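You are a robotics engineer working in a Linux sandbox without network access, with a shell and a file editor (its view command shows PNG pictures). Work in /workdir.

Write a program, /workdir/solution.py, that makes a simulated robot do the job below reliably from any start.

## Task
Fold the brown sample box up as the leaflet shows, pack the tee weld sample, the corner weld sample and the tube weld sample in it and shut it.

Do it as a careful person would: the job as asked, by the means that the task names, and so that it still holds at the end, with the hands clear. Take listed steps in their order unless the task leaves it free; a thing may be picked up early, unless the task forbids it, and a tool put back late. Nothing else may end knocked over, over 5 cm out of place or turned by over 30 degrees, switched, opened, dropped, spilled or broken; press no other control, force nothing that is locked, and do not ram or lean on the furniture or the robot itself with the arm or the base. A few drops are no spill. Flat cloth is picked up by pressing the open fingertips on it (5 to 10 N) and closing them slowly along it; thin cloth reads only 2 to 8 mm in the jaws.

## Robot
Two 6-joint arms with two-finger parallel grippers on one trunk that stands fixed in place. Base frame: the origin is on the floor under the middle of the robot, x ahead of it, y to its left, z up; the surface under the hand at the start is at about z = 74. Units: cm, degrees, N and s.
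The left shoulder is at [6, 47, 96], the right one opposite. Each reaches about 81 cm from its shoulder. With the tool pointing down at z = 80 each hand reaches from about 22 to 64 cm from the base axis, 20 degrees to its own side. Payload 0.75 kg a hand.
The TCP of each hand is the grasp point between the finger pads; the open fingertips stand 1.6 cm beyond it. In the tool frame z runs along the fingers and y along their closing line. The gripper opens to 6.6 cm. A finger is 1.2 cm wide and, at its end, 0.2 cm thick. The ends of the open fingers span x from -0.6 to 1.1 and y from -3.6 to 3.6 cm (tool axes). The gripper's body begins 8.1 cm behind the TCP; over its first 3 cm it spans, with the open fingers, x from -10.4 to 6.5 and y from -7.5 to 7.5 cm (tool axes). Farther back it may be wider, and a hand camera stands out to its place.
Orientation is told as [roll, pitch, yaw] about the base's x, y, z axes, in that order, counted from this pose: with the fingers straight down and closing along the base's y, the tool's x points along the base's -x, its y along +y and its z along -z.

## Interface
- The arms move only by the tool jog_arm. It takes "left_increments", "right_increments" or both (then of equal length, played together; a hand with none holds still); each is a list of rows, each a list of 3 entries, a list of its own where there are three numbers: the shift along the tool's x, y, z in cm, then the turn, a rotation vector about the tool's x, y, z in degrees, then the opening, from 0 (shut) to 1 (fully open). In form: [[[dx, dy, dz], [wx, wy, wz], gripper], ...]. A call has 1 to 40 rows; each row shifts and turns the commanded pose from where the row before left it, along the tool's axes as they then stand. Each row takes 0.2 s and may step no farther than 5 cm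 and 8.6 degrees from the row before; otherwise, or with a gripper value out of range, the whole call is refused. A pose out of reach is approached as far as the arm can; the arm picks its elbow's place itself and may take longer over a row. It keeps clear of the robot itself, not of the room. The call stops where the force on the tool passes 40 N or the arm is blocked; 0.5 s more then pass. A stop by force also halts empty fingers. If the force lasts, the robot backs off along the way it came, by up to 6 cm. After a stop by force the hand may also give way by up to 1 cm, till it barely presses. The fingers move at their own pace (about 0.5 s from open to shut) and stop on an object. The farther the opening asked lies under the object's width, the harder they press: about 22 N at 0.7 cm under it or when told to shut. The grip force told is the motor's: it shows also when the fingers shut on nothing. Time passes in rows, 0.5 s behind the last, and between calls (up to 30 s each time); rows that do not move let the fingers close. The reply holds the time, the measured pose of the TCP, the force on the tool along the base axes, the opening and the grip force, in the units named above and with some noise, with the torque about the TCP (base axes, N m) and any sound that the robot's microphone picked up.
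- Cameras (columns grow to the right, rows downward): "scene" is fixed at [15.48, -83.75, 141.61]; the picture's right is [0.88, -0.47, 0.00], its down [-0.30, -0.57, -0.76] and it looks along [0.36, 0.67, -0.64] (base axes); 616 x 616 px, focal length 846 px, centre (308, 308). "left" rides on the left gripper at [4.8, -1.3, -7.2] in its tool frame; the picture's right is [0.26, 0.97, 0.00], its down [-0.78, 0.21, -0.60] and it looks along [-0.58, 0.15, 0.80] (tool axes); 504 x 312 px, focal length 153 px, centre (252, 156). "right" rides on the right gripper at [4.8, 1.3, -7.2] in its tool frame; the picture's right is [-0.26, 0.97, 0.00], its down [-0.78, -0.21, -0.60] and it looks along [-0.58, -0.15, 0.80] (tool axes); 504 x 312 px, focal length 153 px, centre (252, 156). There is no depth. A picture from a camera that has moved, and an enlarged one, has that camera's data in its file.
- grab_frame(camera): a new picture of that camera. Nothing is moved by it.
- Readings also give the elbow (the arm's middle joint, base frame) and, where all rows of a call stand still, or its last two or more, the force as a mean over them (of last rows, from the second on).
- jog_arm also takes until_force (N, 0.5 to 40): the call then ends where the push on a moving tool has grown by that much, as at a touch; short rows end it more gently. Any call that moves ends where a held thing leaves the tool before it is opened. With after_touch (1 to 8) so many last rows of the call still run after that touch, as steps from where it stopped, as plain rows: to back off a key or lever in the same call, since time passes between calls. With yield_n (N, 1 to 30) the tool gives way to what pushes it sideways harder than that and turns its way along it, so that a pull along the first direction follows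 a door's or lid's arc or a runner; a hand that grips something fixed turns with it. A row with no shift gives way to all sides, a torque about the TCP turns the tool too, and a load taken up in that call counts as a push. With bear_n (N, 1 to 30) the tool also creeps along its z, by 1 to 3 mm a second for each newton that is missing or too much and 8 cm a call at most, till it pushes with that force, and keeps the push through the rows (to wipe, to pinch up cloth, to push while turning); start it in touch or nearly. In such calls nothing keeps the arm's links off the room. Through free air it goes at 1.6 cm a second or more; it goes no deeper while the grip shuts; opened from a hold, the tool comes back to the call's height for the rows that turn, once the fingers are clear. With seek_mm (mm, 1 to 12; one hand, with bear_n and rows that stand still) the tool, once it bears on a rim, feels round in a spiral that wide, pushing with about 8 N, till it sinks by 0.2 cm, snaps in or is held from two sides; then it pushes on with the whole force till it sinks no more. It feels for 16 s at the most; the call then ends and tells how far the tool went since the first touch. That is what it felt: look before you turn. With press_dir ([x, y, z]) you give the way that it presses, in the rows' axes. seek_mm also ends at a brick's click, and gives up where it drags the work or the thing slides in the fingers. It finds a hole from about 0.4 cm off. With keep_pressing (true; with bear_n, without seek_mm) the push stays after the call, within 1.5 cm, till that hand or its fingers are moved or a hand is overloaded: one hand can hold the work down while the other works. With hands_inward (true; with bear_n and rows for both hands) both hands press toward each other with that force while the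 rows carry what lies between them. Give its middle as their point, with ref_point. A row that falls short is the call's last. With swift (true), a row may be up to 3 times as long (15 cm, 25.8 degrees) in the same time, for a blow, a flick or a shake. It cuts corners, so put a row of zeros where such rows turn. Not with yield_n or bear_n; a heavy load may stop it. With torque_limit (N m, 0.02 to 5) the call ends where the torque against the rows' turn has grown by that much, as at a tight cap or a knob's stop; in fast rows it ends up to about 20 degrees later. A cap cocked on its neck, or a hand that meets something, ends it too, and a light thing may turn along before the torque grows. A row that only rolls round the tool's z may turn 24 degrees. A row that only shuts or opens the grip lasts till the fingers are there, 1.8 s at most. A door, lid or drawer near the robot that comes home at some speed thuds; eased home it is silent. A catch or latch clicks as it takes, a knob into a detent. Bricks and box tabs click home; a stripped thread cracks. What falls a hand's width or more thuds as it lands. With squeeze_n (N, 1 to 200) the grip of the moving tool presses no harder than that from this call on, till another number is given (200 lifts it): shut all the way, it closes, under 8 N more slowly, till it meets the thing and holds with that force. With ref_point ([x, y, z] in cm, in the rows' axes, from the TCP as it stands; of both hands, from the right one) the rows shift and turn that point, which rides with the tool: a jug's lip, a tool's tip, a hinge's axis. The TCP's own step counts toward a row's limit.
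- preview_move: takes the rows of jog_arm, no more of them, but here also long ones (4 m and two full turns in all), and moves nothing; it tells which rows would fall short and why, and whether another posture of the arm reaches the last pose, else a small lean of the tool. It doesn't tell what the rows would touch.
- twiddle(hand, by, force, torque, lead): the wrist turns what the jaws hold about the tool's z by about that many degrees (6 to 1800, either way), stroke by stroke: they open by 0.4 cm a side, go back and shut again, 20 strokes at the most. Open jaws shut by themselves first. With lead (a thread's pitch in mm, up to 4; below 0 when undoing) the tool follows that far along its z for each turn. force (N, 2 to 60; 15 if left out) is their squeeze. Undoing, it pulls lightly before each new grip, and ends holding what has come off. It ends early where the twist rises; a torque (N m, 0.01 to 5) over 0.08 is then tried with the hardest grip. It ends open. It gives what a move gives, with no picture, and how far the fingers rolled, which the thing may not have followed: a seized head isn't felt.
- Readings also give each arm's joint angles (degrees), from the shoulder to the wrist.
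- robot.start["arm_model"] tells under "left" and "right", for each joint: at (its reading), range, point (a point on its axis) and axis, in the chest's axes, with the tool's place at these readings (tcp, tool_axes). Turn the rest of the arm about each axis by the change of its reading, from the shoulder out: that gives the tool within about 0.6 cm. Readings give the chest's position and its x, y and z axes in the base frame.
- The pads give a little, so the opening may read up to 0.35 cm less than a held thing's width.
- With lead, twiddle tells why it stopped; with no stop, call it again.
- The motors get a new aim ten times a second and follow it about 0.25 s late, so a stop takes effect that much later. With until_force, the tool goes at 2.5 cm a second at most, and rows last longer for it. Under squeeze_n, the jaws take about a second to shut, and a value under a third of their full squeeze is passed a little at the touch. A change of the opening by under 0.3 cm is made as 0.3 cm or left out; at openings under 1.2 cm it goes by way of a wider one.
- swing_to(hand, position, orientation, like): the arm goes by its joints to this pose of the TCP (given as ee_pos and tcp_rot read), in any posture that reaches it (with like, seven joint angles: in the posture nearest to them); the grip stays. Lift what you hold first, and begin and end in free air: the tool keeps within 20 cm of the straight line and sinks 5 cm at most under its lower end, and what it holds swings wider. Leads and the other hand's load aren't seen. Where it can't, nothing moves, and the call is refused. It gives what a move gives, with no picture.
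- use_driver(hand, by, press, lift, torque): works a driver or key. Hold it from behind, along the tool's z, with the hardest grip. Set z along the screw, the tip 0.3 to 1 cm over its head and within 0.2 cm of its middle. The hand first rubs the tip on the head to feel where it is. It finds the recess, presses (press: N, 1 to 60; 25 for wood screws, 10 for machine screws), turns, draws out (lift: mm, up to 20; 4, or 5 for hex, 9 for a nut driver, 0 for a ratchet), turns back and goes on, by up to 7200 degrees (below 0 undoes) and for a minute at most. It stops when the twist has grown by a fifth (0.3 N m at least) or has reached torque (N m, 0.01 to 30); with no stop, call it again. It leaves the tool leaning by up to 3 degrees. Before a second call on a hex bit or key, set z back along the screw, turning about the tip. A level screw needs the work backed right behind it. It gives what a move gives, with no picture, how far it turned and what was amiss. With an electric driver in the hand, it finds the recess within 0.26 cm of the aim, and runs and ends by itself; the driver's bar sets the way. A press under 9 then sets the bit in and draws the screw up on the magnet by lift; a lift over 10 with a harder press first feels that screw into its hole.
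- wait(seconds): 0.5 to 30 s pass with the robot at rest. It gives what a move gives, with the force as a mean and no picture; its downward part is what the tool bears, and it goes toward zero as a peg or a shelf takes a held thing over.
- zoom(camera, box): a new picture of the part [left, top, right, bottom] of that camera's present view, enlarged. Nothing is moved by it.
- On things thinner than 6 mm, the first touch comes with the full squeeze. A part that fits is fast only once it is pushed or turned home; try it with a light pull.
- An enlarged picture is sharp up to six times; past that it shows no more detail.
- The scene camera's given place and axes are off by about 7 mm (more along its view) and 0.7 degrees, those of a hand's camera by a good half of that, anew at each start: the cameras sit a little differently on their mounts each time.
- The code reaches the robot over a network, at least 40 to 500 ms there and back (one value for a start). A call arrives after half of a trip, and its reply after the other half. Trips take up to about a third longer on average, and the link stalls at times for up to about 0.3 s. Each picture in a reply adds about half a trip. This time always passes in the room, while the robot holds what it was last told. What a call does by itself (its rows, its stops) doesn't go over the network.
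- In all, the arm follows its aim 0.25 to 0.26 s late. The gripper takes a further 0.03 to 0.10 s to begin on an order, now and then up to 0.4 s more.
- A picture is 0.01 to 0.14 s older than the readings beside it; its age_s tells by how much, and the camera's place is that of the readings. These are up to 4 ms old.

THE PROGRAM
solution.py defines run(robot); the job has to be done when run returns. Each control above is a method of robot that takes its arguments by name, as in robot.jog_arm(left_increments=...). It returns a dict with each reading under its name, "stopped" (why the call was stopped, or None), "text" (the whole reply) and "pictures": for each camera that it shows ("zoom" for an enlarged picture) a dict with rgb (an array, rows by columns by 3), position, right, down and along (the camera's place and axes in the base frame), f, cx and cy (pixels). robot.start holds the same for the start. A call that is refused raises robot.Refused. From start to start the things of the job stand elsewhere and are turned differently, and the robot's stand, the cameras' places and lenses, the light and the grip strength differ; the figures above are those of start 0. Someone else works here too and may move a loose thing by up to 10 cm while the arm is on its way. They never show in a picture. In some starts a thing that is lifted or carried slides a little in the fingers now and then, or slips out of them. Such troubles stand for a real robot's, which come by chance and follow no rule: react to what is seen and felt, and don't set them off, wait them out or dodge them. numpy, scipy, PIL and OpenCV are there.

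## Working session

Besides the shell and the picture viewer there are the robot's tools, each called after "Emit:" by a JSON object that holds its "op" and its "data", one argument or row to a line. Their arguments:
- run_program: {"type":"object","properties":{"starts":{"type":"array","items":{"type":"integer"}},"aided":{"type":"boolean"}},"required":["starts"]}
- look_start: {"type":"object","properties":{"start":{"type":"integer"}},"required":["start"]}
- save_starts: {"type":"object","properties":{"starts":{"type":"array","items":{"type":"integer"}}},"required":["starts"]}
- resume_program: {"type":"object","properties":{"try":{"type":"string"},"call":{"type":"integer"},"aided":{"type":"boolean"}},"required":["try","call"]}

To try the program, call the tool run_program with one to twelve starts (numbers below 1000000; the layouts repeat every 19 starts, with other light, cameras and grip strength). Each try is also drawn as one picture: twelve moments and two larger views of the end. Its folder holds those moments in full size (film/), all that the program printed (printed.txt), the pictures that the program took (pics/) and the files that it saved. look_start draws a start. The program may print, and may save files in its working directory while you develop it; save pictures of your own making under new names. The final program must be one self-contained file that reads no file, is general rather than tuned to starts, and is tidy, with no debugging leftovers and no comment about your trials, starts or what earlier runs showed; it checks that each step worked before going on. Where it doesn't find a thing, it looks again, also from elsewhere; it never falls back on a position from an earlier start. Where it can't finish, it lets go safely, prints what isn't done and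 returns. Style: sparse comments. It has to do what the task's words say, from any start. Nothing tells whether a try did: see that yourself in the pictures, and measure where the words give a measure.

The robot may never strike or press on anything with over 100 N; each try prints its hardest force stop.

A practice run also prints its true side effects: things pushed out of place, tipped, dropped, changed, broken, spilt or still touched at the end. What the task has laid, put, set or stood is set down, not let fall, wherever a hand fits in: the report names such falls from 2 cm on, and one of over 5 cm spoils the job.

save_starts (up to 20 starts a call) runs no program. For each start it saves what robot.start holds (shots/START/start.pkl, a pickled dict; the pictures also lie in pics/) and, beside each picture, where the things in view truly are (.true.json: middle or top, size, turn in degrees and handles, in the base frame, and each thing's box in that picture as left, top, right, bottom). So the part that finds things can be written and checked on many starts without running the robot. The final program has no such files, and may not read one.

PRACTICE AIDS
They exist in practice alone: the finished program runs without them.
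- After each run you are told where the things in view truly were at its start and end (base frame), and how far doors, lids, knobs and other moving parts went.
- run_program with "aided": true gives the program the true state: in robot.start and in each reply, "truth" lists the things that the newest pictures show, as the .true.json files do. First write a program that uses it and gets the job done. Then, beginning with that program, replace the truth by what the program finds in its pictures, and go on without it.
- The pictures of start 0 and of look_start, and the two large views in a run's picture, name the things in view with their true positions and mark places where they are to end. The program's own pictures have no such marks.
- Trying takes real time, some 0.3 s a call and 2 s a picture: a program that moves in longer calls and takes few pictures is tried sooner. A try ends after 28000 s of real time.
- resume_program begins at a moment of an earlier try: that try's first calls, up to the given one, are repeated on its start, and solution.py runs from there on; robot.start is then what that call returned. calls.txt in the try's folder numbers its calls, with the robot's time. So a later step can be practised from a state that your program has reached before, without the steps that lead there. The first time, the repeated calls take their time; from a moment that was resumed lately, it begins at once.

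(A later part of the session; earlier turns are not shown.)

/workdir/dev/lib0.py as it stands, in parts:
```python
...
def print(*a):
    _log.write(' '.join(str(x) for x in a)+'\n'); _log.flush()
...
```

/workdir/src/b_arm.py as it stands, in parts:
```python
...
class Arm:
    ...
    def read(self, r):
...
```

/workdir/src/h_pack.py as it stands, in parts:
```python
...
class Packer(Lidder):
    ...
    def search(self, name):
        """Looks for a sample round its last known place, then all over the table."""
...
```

```bash
cd /workdir && cat src/d_sight.py; ls runs/090_start35/pics | sed -n '70,100p' | tr '\n' ' '
```

```text
# ---------------------------------------------------------------- pictures

FINGER_EDGES = [[(0.96, 3.27, 1.61), (1.52, 4.31, -1.)], [(0.96, 3.27, 1.61), (-0.06, 3.27, 1.61)],
                [(-0.06, 3.27, 1.61), (-0.96, 3.51, -1.)]]


def sample(image, uv, order=1):
    return map_coordinates(image, [uv[..., 1] - 0.5, uv[..., 0] - 0.5], order=order)


class View:
    """A picture, sorted into card and table, with the pose that its camera is believed to have."""

    def __init__(self, picture, arm=None):
        self.f, self.centre, self.arm = picture['f'], vec(picture['cx'], picture['cy']), arm
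        self.eye = vec(*picture['position'])
        self.axes = np.stack([picture['right'], picture['down'], picture['along']], 1)
        self.given = (self.eye, self.axes)
        if arm:
            p, R = arm.told
            self.q, self.gap = arm.q, arm.gap
            self.given = ((self.eye - p) @ R - TIP, R.T @ self.axes)
        self.rgb = picture['rgb'].astype(np.float32)
        r, g, b = cv2.split(cv2.GaussianBlur(self.rgb, (0, 0), 0.7))
        total = r + g + b + 1
        self.card = (r - b > 0.1 * total) & (r > g) & (g > b) & (r > 45)
        self.table = (g - r > 0.06 * total) & (b - r > 0.05 * total) & (total > 90)
        self.brown = self.card & (r - b > 0.15 * total)
        self.paper = (r >= b - 0.02 * total) & (r - b < 0.12 * total) & (total > 270)
        tints = (((g + b) / 2 - r) / total, self.table), ((r - b) / total, self.card)
        self.ground = np.max([tint / np.median(np.r_[tint[mask], [0.2] * 200]) * 2.5 - 0.9 for tint, mask in tints], 0).clip(0, 1).astype(np.float32)
        self.kind = self.card.astype(np.float32) - self.table
        self.tone = self.rgb[..., 0] - 0.3 * self.rgb[..., 2]

    def pose(self, mount, offset=None):
        eye, axes_ = self.given[0] + mount[:3], turn(mount[3:]) @ self.given[1]
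        if self.arm:
            p, R = self.arm.fk(self.q + offset)
            eye, axes_ = p + R @ eye, R @ axes_
        return eye, axes_

    def project(self, points, pose=None):
        eye, axes_ = pose or (self.eye, self.axes)
        d = (points - eye) @ axes_
        return self.centre + self.f * d[..., :2] / np.maximum(d[..., 2:], 0.01)

    def rays(self, uv):
        return np.c_[(uv - self.centre) / self.f, np.ones(len(uv))] @ self.axes.T

    def shows(self, uv, margin=0):
        return ((uv > margin) & (uv < vec(*self.card.shape[::-1]) - margin)).all(-1)

    def agreement(self, frames):
        """How many more pixels show card than table where the panels would be."""
        mask = np.zeros(self.kind.shape, np.uint8)
        for name, (R, t) in frames.items():
            corners = PANELS[name].corners @ R.T + t
            if ((corners - self.eye) @ self.axes[:, 2]).min() > 1:
                cv2.fillConvexPoly(mask, self.project(corners).astype(np.int32), 1)
        return self.kind[mask > 0].sum()

    def outline(self, frames):
        """Rim points that should stand out against the table: panel index, flat point, pixel, outward normal and pixels per cm."""
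        index, flat, here, beside, out, seen = [], [], [], [], [], []
        for i, (name, (R, t)) in enumerate(frames.items()):
            rim, normals = PANELS[name].rim, PANELS[name].rim_normals
            along = np.cross(UP, normals)
            away = np.cross(along, rim - (self.eye - t) @ R)
            away *= np.sign((away * normals).sum(1))[:, None]
            points = rim + np.outer(np.sign(away[:, 2]), UP * HALF_CARD)
            index += [i] * len(rim)
            flat.append(points)
            seen.append(points @ R.T + t - self.eye)
            for store, p in ((here, points), (beside, points + 0.01 * along), (out, points + 1e-3 * away)):
                store.append(self.project(p @ R.T + t))
        index, flat, uv = np.array(index), np.concatenate(flat), np.concatenate(here)
        n = (np.concatenate(beside) - uv)[:, ::-1] * [1, -1]
        n *= (np.sign((n * (np.concatenate(out) - uv)).sum(1)) / (np.linalg.norm(n, axis=1) + 1e-9))[:, None]
        seen = np.concatenate(seen)
        keep = self.shows(uv, 4) & (seen[:, 2] < -0.15 * length(seen))
        for step in (0.5, 3.5):
            keep[keep] = np.isinf(card_depth(frames, self.eye, self.rays(uv[keep] + step * n[keep])))
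        return index[keep], flat[keep], uv[keep], n[keep], self.f / (seen[keep] @ self.axes[:, 2])

    def edges(self, uv, n, reach):
        """The nearest step from card to table along each normal: how far off, and whether there is one."""
        s = np.arange(-reach - 3, reach + 3.1, 0.5)
        line = uv[:, None] + n[:, None] * s[:, None]
        kind, tone = sample(self.kind, line, 0), sample(self.tone, line)
        drop = np.maximum(tone[:, 5:-7] - tone[:, 7:-5], 0) * (kind[:, 1:-11] > 0) * (kind[:, 11:-1] < 0)
        s = s[6:-6]
        nearest = s[np.where(drop > 4, np.abs(s), np.inf).argmin(1)]
        drop = drop * (np.abs(s - nearest[:, None]) < 3.1)
        weight = np.maximum(drop - 0.6 * drop.max(1, initial=0)[:, None], 0)
        return weight @ s / (weight.sum(1) + 1e-9), drop.max(1, initial=0) > 4


def align(views, model, spread, reaches):
    """Fits model(x) -> (box, camera poses) to the outlines. Gives x, its covariance, and outline points matched and missed."""
    x, spread = np.zeros(len(spread)), np.array(spread, float)
    for reach in reaches:
        box, poses = model(x)
        frames, pairs = box.frames(), []
        for view, pose in zip(views, poses):
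            view.eye, view.axes = pose
            index, flat, uv, n, _ = view.outline(frames)
            off, found = view.edges(uv, n, reach)
            pairs.append((index[found], flat[found], (uv + n * off[:, None])[found], n[found]))
        scale = max(0.5, reach / 5)

        def misses(x):
            box, poses = model(x)
            R, t = map(np.array, zip(*box.frames().values()))
            return np.concatenate([((view.project(np.einsum('nij,nj->ni', R[index], flat) + t[index], pose) - uv) * n).sum(1)
                                   for view, pose, (index, flat, uv, n) in zip(views, poses, pairs)])

        for _ in range(3):
            miss = misses(x)
            weight = 1 / (scale**2 + miss**2) / 4
            J = np.array([misses(x + 1e-3 * e) - miss for e in np.eye(len(x))]).T * 1e3
            cover = np.linalg.inv(J.T * weight @ J + np.diag(spread**-2))
            x = x - cover @ (J.T * weight @ miss + x / spread**2)
    box, poses = model(x)
    frames, matched, missed = box.frames(), 0, 0
    for view, pose in zip(views, poses):
        view.eye, view.axes = pose
        _, _, uv, n, scale = view.outline(frames)
        off, found = view.edges(uv, n, 2)
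        step = n * np.maximum(3, 0.35 * scale)[:, None]
        matched += (found & (np.abs(off) < 1.2)).sum()
        missed += ((sample(view.kind, uv - step, 0) < 0) | (sample(view.kind, uv + step, 0) > 0)).sum()
    return x, cover, matched, missed


def place_camera(view, box, shift=2., twist=4., reaches=(40, 25, 15, 8, 4, 2, 2)):
    eye, axes_ = view.eye, view.axes
    return align([view], lambda x: (box, [(eye + x[:3], turn(x[3:]) @ axes_)]), [shift] * 3 + [twist] * 3, reaches)


def place_box(views, box, loose=(), shift=1., reaches=(16, 8, 4, 2, 2)):
    """The box as the views show it; loose tells how many degrees each uncertain crease may be off."""
    loose, poses = dict(loose), [(view.eye, view.axes) for view in views]

    def model(x):
        return Box(box.place + x[:3], {**box.angles, **{k: box.angles[k] + d for k, d in zip(loose, x[3:])}}), poses

    x, cover, matched, missed = align(views, model, [shift, shift, 4 * shift, *loose.values()], reaches)
    return model(x)[0], matched, missed


def likeliest(views, boxes):
    """The box that covers the card best; the first one unless another is clearly better."""
    scores = np.array([sum(view.agreement(frames) for view in views) for frames in map(Box.frames, boxes)])
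    changes = [sum(abs(a - boxes[0].angles[k]) for k, a in box.angles.items()) for box in boxes]
    return boxes[np.argmax(scores - 2 * np.array(changes))]


def search_box(views, box):
    for step, count, twist in ((3, 4, 15), (1, 2, 5)):
        shifts = step * np.arange(-count, count + 1)
        box = likeliest(views, [Box(box.place + d, box.angles) for d in product(shifts, shifts, twist * np.arange(-2, 3))])
    return box


GRID = np.stack(np.meshgrid(np.arange(0, 110, 0.5), np.arange(-75, 75, 0.5), [TABLE], indexing='ij'), -1)[:, :, 0]


def from_above(view, image, height=0.):
    return sample(image.astype(np.float32), view.project(GRID + UP * height))


def table_sides(views):
    """Unit normals and distances of the lines that bound the table, as far as it has been seen."""
    votes = []
    for view in views:
        tints = view.rgb / (view.rgb.sum(-1, keepdims=True) + 1)
        usual = np.median(np.r_[tints[view.table], [[0.2, 0.4, 0.4]]], 0)
        alike = view.table & (length(tints - usual) < 0.45 * length(usual - 1 / 3))
        unlike = ~view.table & ~view.card & (view.rgb.sum(-1) > 200)
        near = length(GRID - view.eye) < 3.5 * (view.eye[2] - TABLE)
        votes.append([from_above(view, kind) * near for kind in (alike, unlike)])
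    alike, unlike = np.sum(votes, 0)
    seen = cv2.morphologyEx(((alike > 1.5) & (alike > unlike)).astype(np.uint8), cv2.MORPH_OPEN, np.ones((5, 5)))
    _, labels, stats, _ = cv2.connectedComponentsWithStats(seen)
    return ConvexHull(GRID[(seen > 0) & (stats[labels, cv2.CC_STAT_AREA] > 400)][:, :2]).equations


def blank_guesses(views):
    """The likeliest place of the flat blank, and the likeliest with the lid the other way."""
    seen = sum(from_above(view, view.kind) for view in views)
    seen = np.pad(np.clip(seen, -1, 1), 54)
    cells = np.stack(np.meshgrid(*[np.arange(-54, 55) / 2] * 2, [0.], indexing='ij'), -1)[:, :, 0]
    guesses = []
    for yaw in range(0, 360, 4):
        shape = sum(panel.holds(cells @ rz(yaw)) for panel in PANELS.values()).clip(0, 1).astype(np.float32)
        score = cv2.matchTemplate(seen, 2 * shape - cv2.dilate(shape, np.ones((11, 11))), cv2.TM_CCORR)
        guesses.append((score.max(), *GRID[np.unravel_index(score.argmax(), score.shape)][:2], wrap(yaw)))
    best = max(guesses)
    return [Box(g[1:]) for g in (best, max(g for g in guesses if abs(wrap(g[3] - best[3])) > 120))]


def find_leaflet(views):
    """Balls that cover the leaflet's board, known by its two large drawings and its foot on the table."""
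    across = np.arange(-20.5, 21, 0.5)
    drawn = (np.abs(across + 9.7) < 5) | (np.abs(across - 10.4) < 5)
    rows = [('table', 0, -1.2, across), ('paper', 0, 0.9, across), ('brown', 4, 2.3, across[drawn]), ('paper', 4, 2.3, across[~drawn])]
    maps = [np.pad(np.max([from_above(v, getattr(v, kind), z) for v in views], 0), 44) for kind, z, _, _ in rows]
    best = (0.,)
    for yaw in range(-180, 1, 3):
        score = 1
        for seen, (_, _, back, line) in zip(maps, rows):
            cells = np.round(2 * np.c_[line, np.full(len(line), back)] @ rz(yaw)[:2, :2].T).astype(int) + 44
            kernel = np.zeros((89, 89), np.float32)
            kernel[tuple(cells.T)] = 1
            score = score * cv2.matchTemplate(seen, kernel / kernel.sum(), cv2.TM_CCORR)
        best = max(best, (score.max(), *GRID[np.unravel_index(score.argmax(), score.shape)], yaw))
    note('leaflet', np.round(best, 2))
    if best[0] < 0.15:
        return np.zeros((0, 4))
    face = np.array([(a, 0.5 * b + 2, 0.866 * b - 1) for a in np.linspace(-19, 19, 11) for b in np.linspace(1, 28, 8)])
    return np.c_[vec(*best[1:4]) + face @ rz(best[4]).T, np.full(len(face), 3.3)]


SAMPLES = {'tee': (3, 2, 0), 'corner': (3, 1.6, 1.45), 'tube': (2, 2, 0)}


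def sample_parts(name):
    """The corners of a sample's plate and of its upright part."""
    a, b, y = SAMPLES[name]
    upright = rz(np.arange(0, 360, 20))[..., 0] * 1.3 if name == 'tube' else np.array(list(product((-a, a), (y - 0.15, y + 0.15), [0])))
    return np.array(list(product((-a, a), (-b, b), (0, 0.3)))), np.r_[upright, upright + 2 * UP]


def sample_pattern(eye, name, yaw):
    """Weights, a millimetre apart on the table, that reward table or card round the sample's shape and punish them within."""
    shape = np.zeros((121, 121), np.uint8)
    for part, value in zip(sample_parts(name), (3, 1)):
        corners = part @ rz(-yaw)
        flat = (eye + (corners - eye) * eye[2] / (eye[2] - corners[:, 2:]))[:, 1::-1]
        cv2.fillConvexPoly(shape, cv2.convexHull(np.round(160 * (flat + 6)).astype(np.int32)), value, shift=4)
    within = cv2.erode(shape, np.ones((3, 3))).astype(np.float32)
    around = (cv2.dilate(shape, np.ones((9, 9))) > 0) & (shape == 0)
    return (around / around.sum() - 2 * within / within.sum()).astype(np.float32)


def fit_sample(views, name, spot):
    """How well a sample matches the views near a spot, near 1 at best, and its place."""
    place, cells = vec(*spot[:2], 0), np.moveaxis(np.mgrid[-80:81, -80:81, :1][..., 0], 0, -1) / 10
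    for twists in (np.arange(0, {'tee': 180, 'corner': 360, 'tube': 90}[name], 10), np.arange(-8, 9, 2)):
        origin = vec(*place[:2], TABLE)
        patches = [sample(view.ground, view.project(origin + cells)) for view in views]
        match = np.mean([[cv2.matchTemplate(patch, sample_pattern(view.eye - origin, name, place[2] + twist), cv2.TM_CCORR)
                          for twist in twists] for view, patch in zip(views, patches)], 0)
        k, i, j = np.unravel_index(match.argmax(), match.shape)
        place = place + (i / 10 - 2, j / 10 - 2, twists[k])
    return match.max(), name, place


def find_samples(views, box, allowed, known):
    """The places of the samples that the views show, within the allowed cells of the grid."""
    radius = length(np.mgrid[-10:11, -10:11].T / 2)
    disc, ring = ((k / k.sum()).astype(np.float32) for k in (radius < 1.6, (radius > 4) & (radius < 5)))
    maps = [from_above(view, view.ground, 0.5) for view in views]
    hints = np.array([(1 - cv2.filter2D(m, -1, disc))**3 * cv2.filter2D(m, -1, ring) for m in maps])
    hint, found, frames = np.sort(hints, 0)[-3:].mean(0) * allowed, {}, box.frames()
    for _ in range(7):
        cell = np.unravel_index(hint.argmax(), hint.shape)
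        if hint[cell] < 0.1:
            break
        spot = GRID[cell] + UP
        hint[length(GRID - GRID[cell]) < 3.5] = 0
        clear = [(h, v) for h, v in zip(hints[:, cell[0], cell[1]], views)
                 if v.shows(v.project(spot), 12) and card_depth(frames, v.eye, (spot - v.eye)[None])[0] > 1]
        chosen = [v for _, v in sorted(clear, key=lambda c: -c[0] * c[1].f / length(spot - c[1].eye))[:4]]
        if chosen:
            fits = [fit_sample(chosen, name, spot[:2]) for name in SAMPLES]
            match, name, place = max(fits, key=lambda f: f[0] + 0.1 * (f[1] in known and length(known[f[1]][:2] - spot[:2]) < 2.5))
            if match > 0.42: note('   sample?', spot[:2], len(chosen), name, place, vec(*[f[0] for f in fits]))
            if match > found.get(name, (0.5,))[0]:
                found[name] = (match, place)
    return {name: place for name, (_, place) in found.items()}


def finger_edges(views):
    """Points on the edges of the open fingers: where they are on the hand, their pixels and normals."""
    view = views[0]
    image = np.median([v.rgb[..., 1] for v in views], 0)
    ends = np.array([np.multiply(edge, [1, s, 1]) - TIP for s in (1, -1) for edge in FINGER_EDGES])
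    points = ends[:, :1] + np.linspace(0.2, 0.7, 8)[:, None] * (ends[:, 1:] - ends[:, :1])
    inside = np.repeat([[(0.35, 3.6 * s, 0.3) - TIP] for s in (1, -1)], 3, 0)
    best = None
    for rise in np.arange(-1.2, 1.3, 0.2):
        pose = (view.given[0] + view.given[1][:, 2] * rise, view.given[1])
        uv = view.project(points, pose)
        n = np.array([unit(line[-1] - line[0])[::-1] * [1, -1] for line in uv])[:, None]
        n = n * np.sign(((uv - view.project(inside, pose)) * n).sum(-1))[..., None]
        shifts = np.stack(np.meshgrid(*[np.arange(-26, 27.)] * 2), -1).reshape(-1, 1, 1, 2)
        score = (sample(image, uv + shifts + 1.5 * n) - sample(image, uv + shifts - 1.5 * n)).clip(-40, 40).mean((1, 2))
        if best is None or score.max() > best[0]:
            best = (score.max(), uv + shifts[score.argmax()], n)
    _, uv, n = best
    s = np.arange(-3, 3.1, 0.25)
    line = sample(image, uv[..., None, :] + n[..., None, :] * s[:, None])
    rise = line[..., 4:] - line[..., :-4]
    weight = np.maximum(rise - 0.6 * rise.max(-1, keepdims=True), 1e-9)
    return points, uv + n * (weight @ s[2:-2] / weight.sum(-1))[..., None], n


def calibrate(arms, sightings, boxes):
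    """Joint offsets, camera mounts and the blank's places from (view, covariance, index of the place) sightings."""
    fingers = {h: finger_edges([v for v, _, _ in sightings if v.arm is arms[h] and v.gap > 6.4]) for h in HANDS}
    first = {h: next(v for v, _, _ in sightings if v.arm is arms[h]) for h in HANDS}
    noise = np.diag([0.08] * 3 + [0.2] * 3)**2
    whiten = [np.linalg.cholesky(np.linalg.inv(cover + noise)).T for _, cover, _ in sightings]
    spread = np.tile([2.5] * 6 + [0.5] * 3 + [0.4] * 3, 2)

    def misses(x):
        own = dict(zip(HANDS, x[:24].reshape(2, 2, 6)))
        out = [x[:24] / spread]
        for (view, _, k), W in zip(sightings, whiten):
            box, (offset, mount) = Box(boxes[k].place + x[24 + 3 * k:27 + 3 * k]), own[view.arm.name]
            eye, axes_ = view.pose(mount, offset)
            out.append(W @ np.r_[boxes[k].world(box.local(eye)) - view.eye, turn_of(boxes[k].axes @ box.axes.T @ axes_ @ view.axes.T)])
        for h, (points, uv, n) in fingers.items():
            view, mount = first[h], own[h][1]
            out.append(((view.project(points, (view.given[0] + mount[:3], turn(mount[3:]) @ view.given[1])) - uv) * n).sum(-1).ravel() / 2)
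        return np.concatenate(out)

    fit = least_squares(misses, np.zeros(24 + 3 * len(boxes)), loss='soft_l1', f_scale=1.5)
    for h, (offset, mount) in zip(HANDS, fit.x[:24].reshape(2, 2, 6)):
        arms[h].offset, arms[h].mount = offset, mount
    note('calibrated', fit.cost, 'of', len(fit.fun), fit.x)
    return [Box(box.place + d) for box, d in zip(boxes, fit.x[24:].reshape(-1, 3))]


086_left.png 088_left.json 088_left.png 089_scene.json 089_scene.png 092_right.json 092_right.png 094_right.json 094_right.png 095_scene.json 095_scene.png 098_left.json 098_left.png 099_right.json 099_right.png 100_scene.json 100_scene.png 109_left.json 109_left.png 110_right.json 110_right.png 111_scene.json 111_scene.png 113_left.json 113_left.png 114_right.json 114_right.png 115_scene.json 115_scene.png 124_left.json 124_left.png 
```

```bash
cd /workdir && cat src/c_box.py; cat dev/ck.py; cat dev/mont.py; ls dev
```

```text
# ---------------------------------------------------------------- the box

TABLE = 74.0
HALF_CARD = 0.15
SIDE_X, SIDE_END, EAR_Y, WALL_Y, HEIGHT = 9.15, 13.05, 5.32, 5.65, 3.91
TOP_Y, INNER_Y, INNER_END = 9.56, 10.24, 13.81
WING_X, WING_END, FLAP_Y, FLAP_END = 8.77, 11.83, 19.87, 22.9
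MIDDLE = vec(0, 4, 0)


def mirrored(half):
    return half + [(-x, y) for x, y in half[::-1]]


def blank_panels():
    """Per panel: parent, direction away from its crease, the crease's distance, outline on the flat blank."""
    panels = {
        'base': (None, (0, -1), -WALL_Y, mirrored([(SIDE_X, -WALL_Y), (SIDE_X, WALL_Y)])),
        'front': ('base', (0, -1), WALL_Y, mirrored([(9.27, -TOP_Y), (9.27, -6.18), (SIDE_X, -WALL_Y)])),
        'top': ('front', (0, -1), TOP_Y, mirrored([(8.85, -INNER_Y), (8.85, -TOP_Y)])),
        'inner': ('top', (0, -1), INNER_Y, mirrored([(8.56, -INNER_END), (8.85, -INNER_Y)])),
        'back': (None, (0, 1), WALL_Y, mirrored([(SIDE_X, WALL_Y), (SIDE_X, TOP_Y)])),
        'lid': ('back', (0, 1), TOP_Y, mirrored([(WING_X, TOP_Y), (WING_X, FLAP_Y)])),
        'flap': ('lid', (0, 1), FLAP_Y, mirrored([(8.2, FLAP_Y), (7.08, FLAP_END)]))}
    for s in (1, -1):
        for name, parent, away, crease, outline in (
                ('side', 'base', (s, 0), SIDE_X, [(SIDE_X, -5.33), (SIDE_END, -5.33), (SIDE_END, 5.33), (SIDE_X, 5.33)]),
                ('front ear', ('side', s), (0, -1), EAR_Y,
                 [(9.47, -10.27), (11.82, -10.27), (12.85, -8.28), (12.85, -EAR_Y), (9.47, -EAR_Y)]),
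                ('back ear', ('side', s), (0, 1), EAR_Y, [(9.48, EAR_Y), (12.85, EAR_Y), (12.85, 7.95), (11.87, 9.9), (9.48, 9.9)]),
                ('tab', 'inner', None, 0, [(3.46, -14.11), (6.57, -14.11), (6.75, -INNER_END), (3.29, -INNER_END)]),
                ('wing', 'lid', (s, 0), WING_X, [(WING_X, 10.15), (9.35, 10.3), (9.97, 10.71), (10.61, 11.42), (11.23, 12.32),
                                                 (WING_END, 13.56), (WING_END, 17.94), (WING_X, 19.13)])):
            panels[name, s] = (parent, away, crease, [(s * x, y) for x, y in outline][::s])
    return panels


class Panel:
    def __init__(self, parent, away, crease, outline):
        self.parent, self.away = parent, away and vec(*away, 0)
        self.pivot = away and self.away * crease + UP * HALF_CARD
        self.corners = np.c_[outline, np.full(len(outline), HALF_CARD)]
        sides = np.roll(self.corners, -1, 0) - self.corners
        self.normals = np.array([unit(np.cross(d, UP)) for d in sides])
        counts = (np.linalg.norm(sides, axis=1) / 0.4).astype(int)
        self.rim = np.array([a + d * (i + 0.5) / n for a, d, n in zip(self.corners, sides, counts) for i in range(n)])
        self.rim_normals = np.repeat(self.normals, counts, 0)
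        middle = self.corners.mean(0)
        self.spots = np.r_[self.rim[::4], (self.rim[::10] + middle) / 2, [middle]]

    def holds(self, points):
        return (points @ self.normals.T < (self.corners * self.normals).sum(1)).all(-1)


PANELS = {name: Panel(*data) for name, data in blank_panels().items()}
CREASES = [name for name, panel in PANELS.items() if panel.away is not None]


class Box:
    """Place (x, y, yaw) and crease angles. Its own axes: X along the long side, Y towards the lid.
    The angles of the base and the back wall both count from the table, about the crease between them."""

    def __init__(self, place, angles=()):
        self.place = np.array(place, float)
        self.angles = {**dict.fromkeys(CREASES, 0.), **dict(angles)}
        self.origin, self.axes = vec(*self.place[:2], TABLE), rz(self.place[2])

    def bent(self, angles):
        return Box(self.place, {**self.angles, **angles})

    def world(self, p):
        return self.origin + np.asarray(p, float) @ self.axes.T

    def spots(self):
        return np.concatenate([PANELS[name].spots @ R.T + t for name, (R, t) in self.frames().items()])

    def off(self, place):
        """How far the box is from a place, with three degrees counting as a centimetre."""
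        return max(length(self.place[:2] - place[:2]), abs(wrap(self.place[2] - place[2])) / 3)

    def towards(self, place, share):
        """The box part of the way to a place, turning about the middle of the blank."""
        a, b = self.world(MIDDLE), Box(place).world(MIDDLE)
        return centred(a + (b - a) * share, self.place[2] + wrap(place[2] - self.place[2]) * share).bent(self.angles)

    def local(self, p):
        return (np.asarray(p, float) - self.origin) @ self.axes

    def frames(self):
        frames = {None: (self.axes, self.origin)}
        for name, panel in PANELS.items():
            R, t = frames[panel.parent]
            if self.angles.get(name):
                Q = turn(np.cross(panel.away, UP) * self.angles[name])
                R, t = R @ Q, t + R @ (panel.pivot - Q @ panel.pivot)
            frames[name] = (R, t)
        del frames[None]
        return frames


def centred(middle, yaw):
    return Box((*(middle - rz(yaw) @ MIDDLE)[:2], yaw))


def card_depth(frames, eye, rays):
    """How far along each ray the nearest panel lies."""
    depth = np.full(len(rays), np.inf)
    for name, (R, t) in frames.items():
        o, d = (eye - t) @ R, rays @ R
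        far = (HALF_CARD - o[2]) / np.where(np.abs(d[:, 2]) < 1e-6, 1e-6, d[:, 2])
        depth = np.where((far > 0) & (far < depth) & PANELS[name].holds(o + d * far[:, None]), far, depth)
    return depth


import sys
args=sys.argv[1:]; sys.argv=sys.argv[:1]
exec(open('/workdir/dev/x4.py').read())
src=open('/workdir/dev/dbg.py').read(); exec(src[src.index('def _rich'):src.index('class Enough')])
def from_ck(run,name):
    n=int(run.split('start')[1]); d=pickle.load(open(f'/workdir/runs/{run}/ck_{name}.pkl','rb'))
    F,j=mock(n if n<39 else n%19); j.__dict__.update({k:v for k,v in _rich(d['job']).items()}); return F,j
import sys,glob
from PIL import Image,ImageDraw
# usage: mont.py cols width files...
cols=int(sys.argv[1]); w=int(sys.argv[2]); fs=sys.argv[3:]
ims=[Image.open(f).convert('RGB') for f in fs]
ims=[i.resize((w,int(i.height*w/i.width)),Image.LANCZOS) for i in ims]
rows=[ims[i:i+cols] for i in range(0,len(ims),cols)]
H=[max(i.height for i in r) for r in rows]
W=Image.new('RGB',(cols*w,sum(H))); d=ImageDraw.Draw(W); k=0
for j,r in enumerate(rows):
    for i,im in enumerate(r):
        W.paste(im,(i*w,sum(H[:j]))); d.text((i*w+3,sum(H[:j])+2),fs[k].split('/')[-1][:-4],fill=(255,255,0)); k+=1
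W.save('/tmp/m.png')
base.py
blank.py
ck.py
dbg.py
e1.py
e10.py
e11.py
e2.py
e3.py
e4.py
e5.py
e6.py
e7.py
e8.py
e9.py
f1.py
f2.py
f3.py
f3_air.py
f4.py
f5.py
fake.py
g1.py
g_lid_air.py
geom.py
hulls.pkl
kin.py
last.sh
leaflets.pkl
lg.sh
lib.py
lib0.py
log.sh
lr.sh
mk.sh
mock.py
mont.py
outl.py
p.py
pnp.py
q1.py
rect.py
t1.py
t10.py
t11.py
t2.py
t3.py
t4.py
t5.py
t6.py
t7.py
t8.py
t9.py
top.py
u1.py
u2.py
u3.py
u4.py
u5.py
u6.py
u7.py
v1.py
v2.py
w1.py
w2.py
w3.py
w4.py
x1.py
x2.py
x3.py
x4.py
x5.py
x6.py
x7.py
y1.py
y2.py
y3.py
z1.py
z2.py
z3.py
```

```bash
cd /workdir && ls runs/090_start35/pics | wc -l; ls runs/090_start35/pics | grep png | tr '\n' ' ' | cut -c1-1500; echo; sed -n 125,135p runs/090_start35/calls.txt | cut -c1-120; cat dev/x4.py
```

```text
214
000_left.png 000_right.png 000_scene.png 001_scene.png 003_left.png 005_left.png 008_left.png 010_left.png 012_right.png 015_right.png 017_right.png 019_right.png 022_scene.png 023_scene.png 024_left.png 025_right.png 026_scene.png 028_left.png 031_left.png 033_left.png 036_left.png 039_right.png 041_right.png 043_right.png 046_right.png 048_scene.png 049_left.png 050_right.png 053_left.png 055_left.png 067_left.png 069_left.png 072_left.png 083_left.png 086_left.png 088_left.png 089_scene.png 092_right.png 094_right.png 095_scene.png 098_left.png 099_right.png 100_scene.png 109_left.png 110_right.png 111_scene.png 113_left.png 114_right.png 115_scene.png 124_left.png 125_right.png 126_scene.png 127_scene.png 129_left.png 131_left.png 133_left.png 136_left.png 138_right.png 140_right.png 142_right.png 145_right.png 147_scene.png 148_left.png 149_right.png 151_left.png 152_right.png 153_scene.png 154_zoom.png 158_left.png 159_right.png 160_scene.png 162_left.png 163_right.png 164_scene.png 165_zoom.png 169_left.png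 170_right.png 171_scene.png 173_left.png 174_right.png 175_scene.png 176_zoom.png 180_left.png 182_right.png 183_scene.png 185_left.png 186_right.png 187_scene.png 188_zoom.png 192_left.png 193_right.png 194_scene.png 196_left.png 197_right.png 198_scene.png 199_zoom.png 203_left.png 204_right.png 205_scene.png 207_left.png 208_right.png 209_scene.png 210_zoom.png 214_left.png 215_right.png 216_scene.png 217_zoom.png 

125 170.8 s jog_arm
126 170.9 s grab_frame
127 174.2 s grab_frame
128 174.3 s grab_frame
129 177.2 s jog_arm
130 177.3 s grab_frame
131 177.5 s grab_frame
132 177.7 s grab_frame
133 179.2 s zoom
134 181.5 s jog_arm
135 183.9 s jog_arm
exec(open('/workdir/dev/lib.py').read()); exec(open('/workdir/dev/fake.py').read())
LF=pickle.load(open('/workdir/dev/leaflets.pkl','rb')); HU=pickle.load(open('/workdir/dev/hulls.pkl','rb'))
def snap(*a,**k): pass
peek=save=spotted=looked=snap
def mock(n,place=None):
    F=Fake(start(n)); j=Job(F); T=truth_of(n); j.box=Box(place or [*T['box']['centre'][:2],T['box']['yaw']]); j.leaflet=LF[n%19]; j.table=HU[n%19]
    j.samples={k:vec(*T[k+' weld sample']['centre'][:2],T[k+' weld sample']['yaw']) for k in SAMPLES}
    j.view=lambda h:None
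    def relook(h=()): j.doubts=[]; j.box=j.box.bent(dict(h)); return 0
    j.relook=relook; j.spot_samples=lambda *a:j.samples
    return F,j
if __name__=='__main__' and len(sys.argv)>1:
  for n in eval(sys.argv[1]):
    F,j=mock(n); out=[]
    def note(*a): out.append(f'{a[1][1]} m{a[1][2]:.1f} {time.time()-t:.0f}s' if a[1][1] is not None else 'NONE')
    t=time.time()
    try: j.plan_places()
    except Trouble: pass
    print(n,*out,flush=True)
```

```bash
cd /workdir && P=runs/090_start35/pics; python3 dev/mont.py 2 700 $P/151_left.png $P/152_right.png $P/153_scene.png $P/154_zoom.png
```

```text
(no output)
```

View /tmp/m.png

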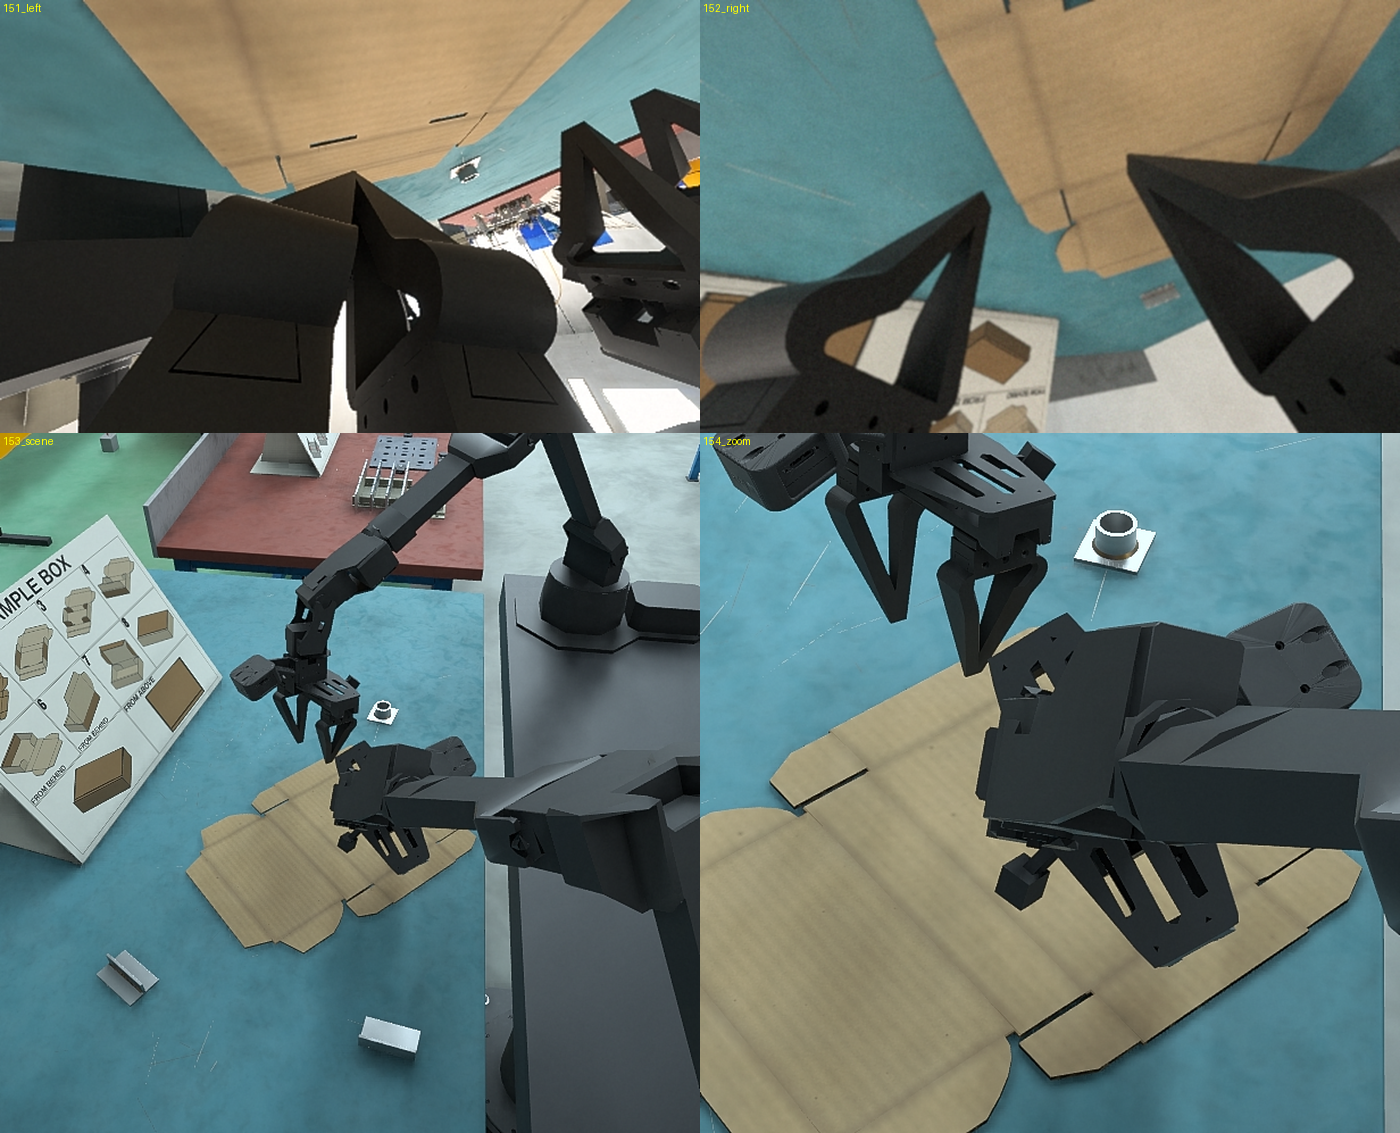

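```bash
cd /workdir && df -h . | tail -1; for r in runs/085_* runs/087_* runs/090_*; do b=$(basename $r); grep -q 'STEP lock the front wall 0' $r/log.txt || continue; echo -n "$b "; sed -n '/STEP lock the front wall 0/,$p' $r/log.txt | python3 -c "
import sys,re
L=sys.stdin.read().split('\n'); o=[]
for i,l in enumerate(L):
    if ' over ' in l:
        sh=[x for x in L[:i] if x.startswith('share')][-1]; lk=[x for x in L[:i] if 'look' in x][-1]
        g=lambda l,k:(re.search(r' %s=(\S+)'%k,l) or [0,'-'])[1]
        print(re.sub(r'[() ]|np.float64|array','',sh)[5:].replace('Plane','P')[:4], re.search(r'Plane\((.*?)\)',sh)[1].replace('np.float64(',''), sh.split(\"'\")[1][0], re.search(r'\[.*',lk)[0].replace('  ',' '),'| pre',*[g(lk,k) for k in('fw','wt','iw','ls','rs','lfe','rfe')],'| over',*[g(l,k).split('/')[-1] for k in('fw','wt','iw','lfe','rfe','ls')], 'FAIL' if any('TROUBLE' in x for x in L[i:i+5]) else 'ok'); break
"; done
```

```text
/dev/vda        252G  4.5G   77G   6% /
085_start20 2.30 (2.0 r [ 37.9 -2.9 -43.1] err[ 0. -0.6 -1.1] | pre 47/45 11/18 8/2 89/87 92/86 96/97 96/102 | over 88 71 11 97 102 86 FAIL
085_start21 2.11 (2.0 r [ 39.  -1.1 -44.8] err[ 0.3 -0.3 -0.8] | pre 44/45 8/1 -2/1 95/92 89/85 97/92 96/97 | over 91 61 11 97 98 91 ok
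085_start27 3.0, (2.0 r [ 37.9 -4.5 -42.3] err[-0.2 -0.4 -0.3] | pre 45/45 10/9 0/2 91/87 90/86 97/97 95/92 | over 91 63 11 97 95 87 ok
085_start28 2.63 (2.0 r [ 36.9 -3.7 -43.6] err[-0.3 0.1 0.4] | pre 42/45 12/11 5/2 92/88 90/85 98/98 96/95 | over 91 63 12 100 98 88 ok
085_start31 2.98 (2.0 r [ 38.7 -4.9 -40.3] err[-0.2 0.3 0.7] | pre 44/46 10/12 7/2 87/88 81/83 95/94 91/94 | over 86 71 12 94 95 88 ok
087_start19 3.0, (2.0 r [ 37.5 -4.3 317.1] err[ 0.6 -0.5 -0.9] | pre 45/46 6/10 14/2 92/87 93/86 97/94 96/94 | over 88 70 11 94 94 86 ok
087_start20 1.65 (-2.0 r [ 43.8  1. -41.3] err[ 0.1 -0.8 -1.3] | pre 33/27 20/38 16/1 87/84 91/84 96/92 96/92 | over 60 103 1 89 89 88 FAIL
087_start21 1.07 (-2.0 r [ 43.9  2. -42.3] err[ 0.4 -0.4 -1.3] | pre 42/45 9/8 9/2 86/84 88/85 98/92 95/92 | over 91 61 12 99 98 83 ok
087_start22 2.89 (2.0 r [ 40.7 -1.5 -42.9] err[0.2 0.9 2.1] | pre 47/46 8/12 6/2 90/87 88/86 97/94 96/94 | over 90 67 11 94 94 87 ok
087_start23 2.15 (2.0 r [ 42.2  1.5 317.4] err[0.2 0.2 0.4] | pre 44/43 14/19 1/1 93/92 93/88 95/93 96/97 | over 90 66 11 94 98 91 ok
087_start25 0.31 (2.0 r [ 45.2  2.9 -48.2] err[ 0.1 -0.1 -0.2] | pre 46/47 10/13 8/2 90/89 97/89 96/95 96/96 | over 91 65 11 97 97 89 ok
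087_start27 2.71 (2.0 r [ 39.3 -1.8 -43.1] err[-0.2 -0.5 -0.1] | pre 40/45 16/10 5/2 95/92 87/86 96/95 95/93 | over 90 66 12 95 96 92 ok
090_start24 1.40 (-2.0 r [ 44.  1.2 -40.7] err[-0. -0.2 0.3] | pre 44/46 7/9 8/1 87/83 87/82 96/94 96/94 | over 99 47 12 131 136 73 FAIL
090_start30 2.09 (2.0 r [ 42.1  1.3 -41.7] err[0.2 0.2 0.3] | pre 43/44 8/7 4/1 90/89 87/86 97/92 97/92 | over 89 61 12 92 93 89 ok
090_start32 1.65 (2.0 r [ 39.4 -5.9 -44.6] err[ 0.2 0. -0.6] | pre 44/46 5/1 -1/1 93/87 81/84 97/98 96/97 | over 91 62 12 103 98 87 ok
090_start33 2.63 (2.0 r [ 39.4 -3.7 -43.6] err[ 0.3 0.1 -0.6] | pre 44/45 9/12 6/2 83/81 87/85 96/94 98/99 | over 92 61 11 102 105 81 ok
090_start34 2.54 (2.0 r [ 39.3 -3.8 -44.3] err[ 0.3 -0.3 -0.3] | pre 43/47 9/9 10/2 88/91 89/87 96/99 98/99 | over 91 64 11 99 99 91 ok
090_start36 0.34 (2.0 r [ 44.6  2.3 -42. ] err[-0. -1. -1.] | pre 41/45 12/10 7/2 87/84 91/83 96/101 88/95 | over 94 54 12 111 118 77 FAIL
090_start37 0.02 (2.0 r [ 45.8  5.8 -75.9] err[-0.5 -0.2 0.1] | pre 46/46 10/12 4/1 88/82 85/82 89/91 96/98 | over 96 51 12 118 126 73 FAIL
```

```bash
cd /workdir && cat src/b_arm.py
```

```text
# ---------------------------------------------------------------- arms

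DOWN = np.diag([-1., 1., -1.])
UPPER, UPPER_BEND, FORE, WRIST = 30.59, 11.23, 30.0, 19.98
TIP = vec(0.45, 0, 1.61)
SPAN = 6.6
FRICTION = vec(0.28, 0.7, 0.55, 0.1, 0.13, 0.24)
STIFFNESS = vec(43, 265, 227, 10, 37, 10.4)
LIMITS = np.array([[-170, 170], [-100, 68], [25, 174], [-170, 170], [12, 123], [-171, 171]])
FINGER_BALLS = np.array([(0, 0, -1.2, 0.8), (0, 0.2, -3.2, 1.5), (-0.2, 0.6, -6.2, 2.5)])
HAND_BALLS = np.r_[FINGER_BALLS, FINGER_BALLS * [1, -1, 1, 1],
                   [(-0.45, 0, -11.7, 3.8), (-0.45, 4.8, -11.7, 3.3), (-0.45, -4.8, -11.7, 3.3), (4.5, 0, -9.4, 2.0),
                    (-8.7, 0, -13.2, 3.2), (-4.5, 0, -15, 2.5), (-0.45, 0, -17, 3.6), (-0.45, 0, -21.6, 3.6)]]
JAW_SHIFTS = np.outer(np.repeat([1, -1, 0], [3, 3, 8]), (0, SPAN / 2, 0))


class Arm:
    """Kinematics and state of one arm. Poses are those of the middle of the fingertips."""

    def __init__(self, name, reading):
        self.name = name
        self.side = 1 if name == 'left' else -1
        self.shoulder = np.add(reading['chest position'], reading['arm_model'][name]['point'][1])
        self.offset, self.mount, self.drift = np.zeros((3, 6))
        self.read(reading)
        picture, (p, R) = reading['pictures'][name], self.told
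        self.camera = ((picture['position'] - p) @ R - TIP, R.T @ np.stack([picture[k] for k in ('right', 'down', 'along')], 1))
        self.grip = min(1., self.gap / SPAN)
        self.resume()

    def read(self, r):
        a, s = r[self.name + '_joint angles'], -self.side
        rough = vec(s * a[0], a[1], a[3], s * a[4], a[5], s * a[6])
        R = Rotation.from_euler('xyz', r[self.name + '_tcp_rot'], degrees=True).as_matrix() @ DOWN
        self.told = (vec(*r[self.name + '_ee_pos']), R)
        fine = self.ik(self.told[0] + R @ TIP, R, rough)
        self.q = fine if fine is not None and np.abs(fine - rough).max() < 0.4 else rough
        self.gap = r[self.name + '_finger_gap']
        self.force = vec(*r[self.name + '_wrist_force'])

    def chain(self, q):
        q = np.moveaxis(q, -1, 0)
        A = rz(q[0])
        elbow = self.shoulder + (A @ ry(q[1] + UPPER_BEND))[..., 2] * UPPER
        F = A @ ry(q[1] + q[2] - 90)
        return elbow, elbow + F[..., 0] * FORE, F @ rx(q[3]) @ ry(q[4]) @ rx(q[5]) @ ry(90)

    def fk(self, q):
        _, wrist, R = self.chain(q)
        return wrist + R @ (TIP + [0, 0, WRIST]), R

    def pose(self):
        return self.fk(self.q + self.offset)

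    def solve(self, p, R):
        """The joint angles for poses, with the wrist bent the usual way; NaN where out of reach."""
        d = p - R @ (TIP + [0, 0, WRIST]) - self.shoulder
        far = np.where((length(d) > 8) & (length(d) < UPPER + FORE - 0.002), length(d), np.nan)
        waist = np.degrees(np.arctan2(d[..., 1], d[..., 0]))
        upper = np.degrees(np.arctan2(length(d[..., :2]), d[..., 2]) - np.arccos((UPPER**2 + far**2 - FORE**2) / (2 * UPPER * far)))
        bend = 180 - np.degrees(np.arccos((UPPER**2 + FORE**2 - far**2) / (2 * UPPER * FORE)))
        M = (rz(waist) @ ry(upper + bend - 90)).swapaxes(-1, -2) @ R @ ry(-90)
        wrist = np.arctan2(M[..., 1, 0], -M[..., 2, 0]), np.arccos(M[..., 0, 0].clip(-1, 1)), np.arctan2(M[..., 0, 1], M[..., 0, 2])
        return np.stack([waist, upper - UPPER_BEND, bend + UPPER_BEND, *np.degrees(wrist)], -1)

    def ik(self, p, R, near):
        """The joint angles for a pose that lie nearest to the given ones, or None."""
        q = self.solve(p, R)
        options = [near + wrap(o - near) for o in (q, q * [1, 1, 1, 1, -1, 1] + [0, 0, 0, 180, 0, 180])]
        return None if np.isnan(q).any() else min(options, key=lambda o: np.abs(o - near).sum())

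    def ease(self, q):
        """How many degrees postures stay away from the joints' ends and from a stretched arm or wrist."""
        return np.nan_to_num(np.minimum(q - LIMITS[:, 0], LIMITS[:, 1] - q).min(-1), nan=-99)

    def balls(self, q, grip):
        elbow, wrist, R = (a[..., None, :] if i < 2 else a for i, a in enumerate(self.chain(q)))
        hand = HAND_BALLS[:, :3] + np.multiply.outer(grip, JAW_SHIFTS) + TIP + [0, 0, WRIST]
        centres = np.concatenate([wrist + hand @ R.swapaxes(-1, -2), wrist + (elbow - wrist) * vec(0.25, 0.5, 0.75, 1)[:, None]], -2)
        return np.concatenate([centres, np.ones_like(centres[..., :1]) * np.r_[HAND_BALLS[:, 3], [4.5] * 4][:, None]], -1)

    def commanded(self, q, push):
        bend = self.give(q, push) * (length(push) > 4)[..., None] if push.any() else 0
        return q - self.offset + bend + [0, -1, -0.5, 0, 0, 0]

    def bodies(self, q, grip, push=np.zeros(3)):
        """The arm's balls where it truly is, and where its command puts it for the robot's own guard."""
        return np.stack([self.balls(q, grip), self.balls(self.commanded(q, push), grip)], -3)

    def give(self, q, push):
        """How far the joints yield when the fingertips push with this force."""
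        tips = self.fk(q[..., None, :] + 0.01 * np.eye(7, 6))[0]
        levers = (tips[..., :6, :] - tips[..., 6:, :]) / np.radians(0.01) / 100
        return np.degrees((levers * push[..., None, :]).sum(-1) / STIFFNESS)

    def trail(self, q):
        """How far the command has to lead the joints, for their weight and for their friction on the present heading."""
        elbow, wrist, R = self.chain(q)
        load = (1.5 * (elbow - self.shoulder) + wrist - elbow + 5 * R[:, 2]) @ rz(q[0])[:, 0] / 40 - 1.37
        sag = vec(0, -1.15 - 0.7 * load, -0.45, np.cross(R[:, 2], UP) @ (wrist - elbow) / 21, 0, 0)
        return sag + self.drift + (FRICTION + vec(0, 0.5 * load, 0, 0, 0, 0)) * self.heading

    def orders(self, path, gently=False):
        """The poses to command for a path, with the joints' sag, friction and give made up for."""
        q, out = self.q, []
        for p, R, grip, push in path:
            want = self.ik(p, R, q + self.offset)
            bend = self.give(want, push) if push.any() else np.zeros(6)
            want = want - self.offset
            drive = want - q + (bend - self.bend) * (np.abs(want - q) < 0.03) * ((FRICTION < 0.3) | (np.linalg.norm(push) > 8))
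            swing = 0.25 if gently else 2
            self.heading = np.clip(self.heading + np.clip(drive / 0.06, -swing, swing), -1, 1)
            q, self.bend, self.push, self.goal, self.grip = want, bend, push, (p, R), grip
            P, Q = self.fk(q + bend + self.trail(q))
            out.append((P - Q @ TIP, Q, grip))
        return out

    def rows(self, orders):
        out = []
        for P, Q, grip in orders:
            p, R = self.cmd
            out.append([(R.T @ (P - p)).tolist(), turn_of(R.T @ Q).tolist(), float(grip)])
            self.cmd = (P, Q)
        return out

    def resume(self):
        self.cmd, self.goal, self.heading = self.told, self.pose(), np.zeros(6)
        self.push, self.bend = np.zeros(3), np.zeros(6)

    def lag(self):
        q = self.ik(self.cmd[0] + self.cmd[1] @ TIP, self.cmd[1], self.q)
        return np.zeros(6) if q is None else q - self.q

    def learn_sag(self, before):
        moved = (np.abs(self.q - before) > 1.0) & (np.abs(self.heading) > 0.99)
        self.drift = self.drift + 0.4 * moved * np.clip(self.lag() - self.trail(self.q), -1, 1)


class Rig:
    def __init__(self, robot):
        self.robot = robot
        self.arms = {h: Arm(h, robot.start) for h in HANDS}
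        self.reply, self.heard, self.carrying, self.adrift = robot.start, '', None, False

    def __getitem__(self, hand):
        return self.arms[hand]

    def take(self, reply):
        self.reply = reply
        self.heard += ' '.join(re.findall(r'heard:(.*)', reply['text']))
        for arm in self.arms.values():
            arm.read(reply)

    def move(self, ways, step=1.5, spin=6., free=False, rest=0, **options):
        """Moves the hands together through their waypoints (p, R, opening, push); None keeps a value."""
        last = {h: (*self[h].goal, self[h].grip, self[h].push) for h in ways}
        paths = {h: [] for h in ways}
        for k in range(max(map(len, ways.values()))):
            ends, n = {}, 1
            for h, way in ways.items():
                point = tuple(way[k]) if k < len(way) else ()
                ends[h] = [old if new is None else new for old, new in zip(last[h], (point + (None,) * 4))]
                n = max(n, int(np.ceil(max(np.linalg.norm(ends[h][0] - last[h][0]) / step,
                                           np.linalg.norm(turn_of(last[h][1].T @ ends[h][1])) / spin,
                                           np.linalg.norm(ends[h][3] - last[h][3]) / 3))))
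            for h, (P, Q, G, F) in ends.items():
                p, R, g, f = last[h]
                w = turn_of(R.T @ Q)
                paths[h] += [(p + (P - p) * t, R @ turn(w * t), g + (G - g) * t, f + (F - f) * t)
                             for t in np.arange(1, n + 1) / n]
                last[h] = (P, Q, G, F)
        return self.play({h: path + path[-1:] * rest for h, path in paths.items()}, free, **options)

    def play(self, paths, free=False, gently=False, **options):
        before = {h: self[h].q for h in paths}
        if any(np.isnan(self[h].solve(*map(np.array, list(zip(*path))[:2]))).any() for h, path in paths.items()):
            raise Trouble('a hand cannot reach that far')
        orders = {h: self[h].orders(path, gently) for h, path in paths.items()}
        while any(orders.values()):
            standing = {h: (*self[h].cmd, self[h].grip) for h in HANDS}
            try:
                self.take(self.robot.jog_arm(**{h + '_increments': self[h].rows(todo[:40]) for h, todo in orders.items()}, **options))
            except self.robot.Refused as refusal:
                for h in HANDS:
                    self[h].cmd, self[h].goal = standing[h][:2], self[h].pose()
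                raise Trouble('a move was refused: %s' % refusal)
            stop = self.reply['stopped']
            if stop and 'left the tool' in stop and not self.carrying:
                orders = self.catch_up(orders, standing, int(re.search(r'row (\d+)', stop).group(1)) - 1)
            elif stop or 'out of reach' in self.reply['text']:
                for arm in self.arms.values():
                    arm.resume()
                self.adrift = not stop
                raise Trouble('a hand was stopped: %s' % (stop or 'out of reach'))
            else:
                orders = {h: todo[40:] for h, todo in orders.items()}
        for h in paths if free else ():
            self[h].learn_sag(before[h])

    def catch_up(self, orders, standing, done):
        """The orders left after a stop, which has set both commands to the measured poses."""
        count = len(next(iter(orders.values()))) - done
        rest = {h: orders[h][done:] if h in orders else [standing[h]] * count for h in HANDS}
        for h, todo in rest.items():
            (p, R), (P, Q, grip) = self[h].told, todo[0]
            self[h].cmd = (p, R)
            todo[:0] = [(p + (P - p) * t, R @ turn(turn_of(R.T @ Q) * t), grip) for t in (0.25, 0.5, 0.75)]
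        return rest

    def restate(self):
        """Gives the commanded poses anew, which are not known after a move has fallen short."""
        for h, arm in self.arms.items():
            turned = Rotation.from_matrix(arm.cmd[1] @ DOWN).as_euler('xyz', degrees=True)
            try:
                self.take(self.robot.swing_to(hand=h, position=arm.cmd[0].tolist(), orientation=turned.tolist(), like=list(self.reply[h + '_joint angles'])))
            except self.robot.Refused:
                return
        self.adrift = False

    def wait(self, seconds):
        self.take(self.robot.wait(seconds=seconds))
```

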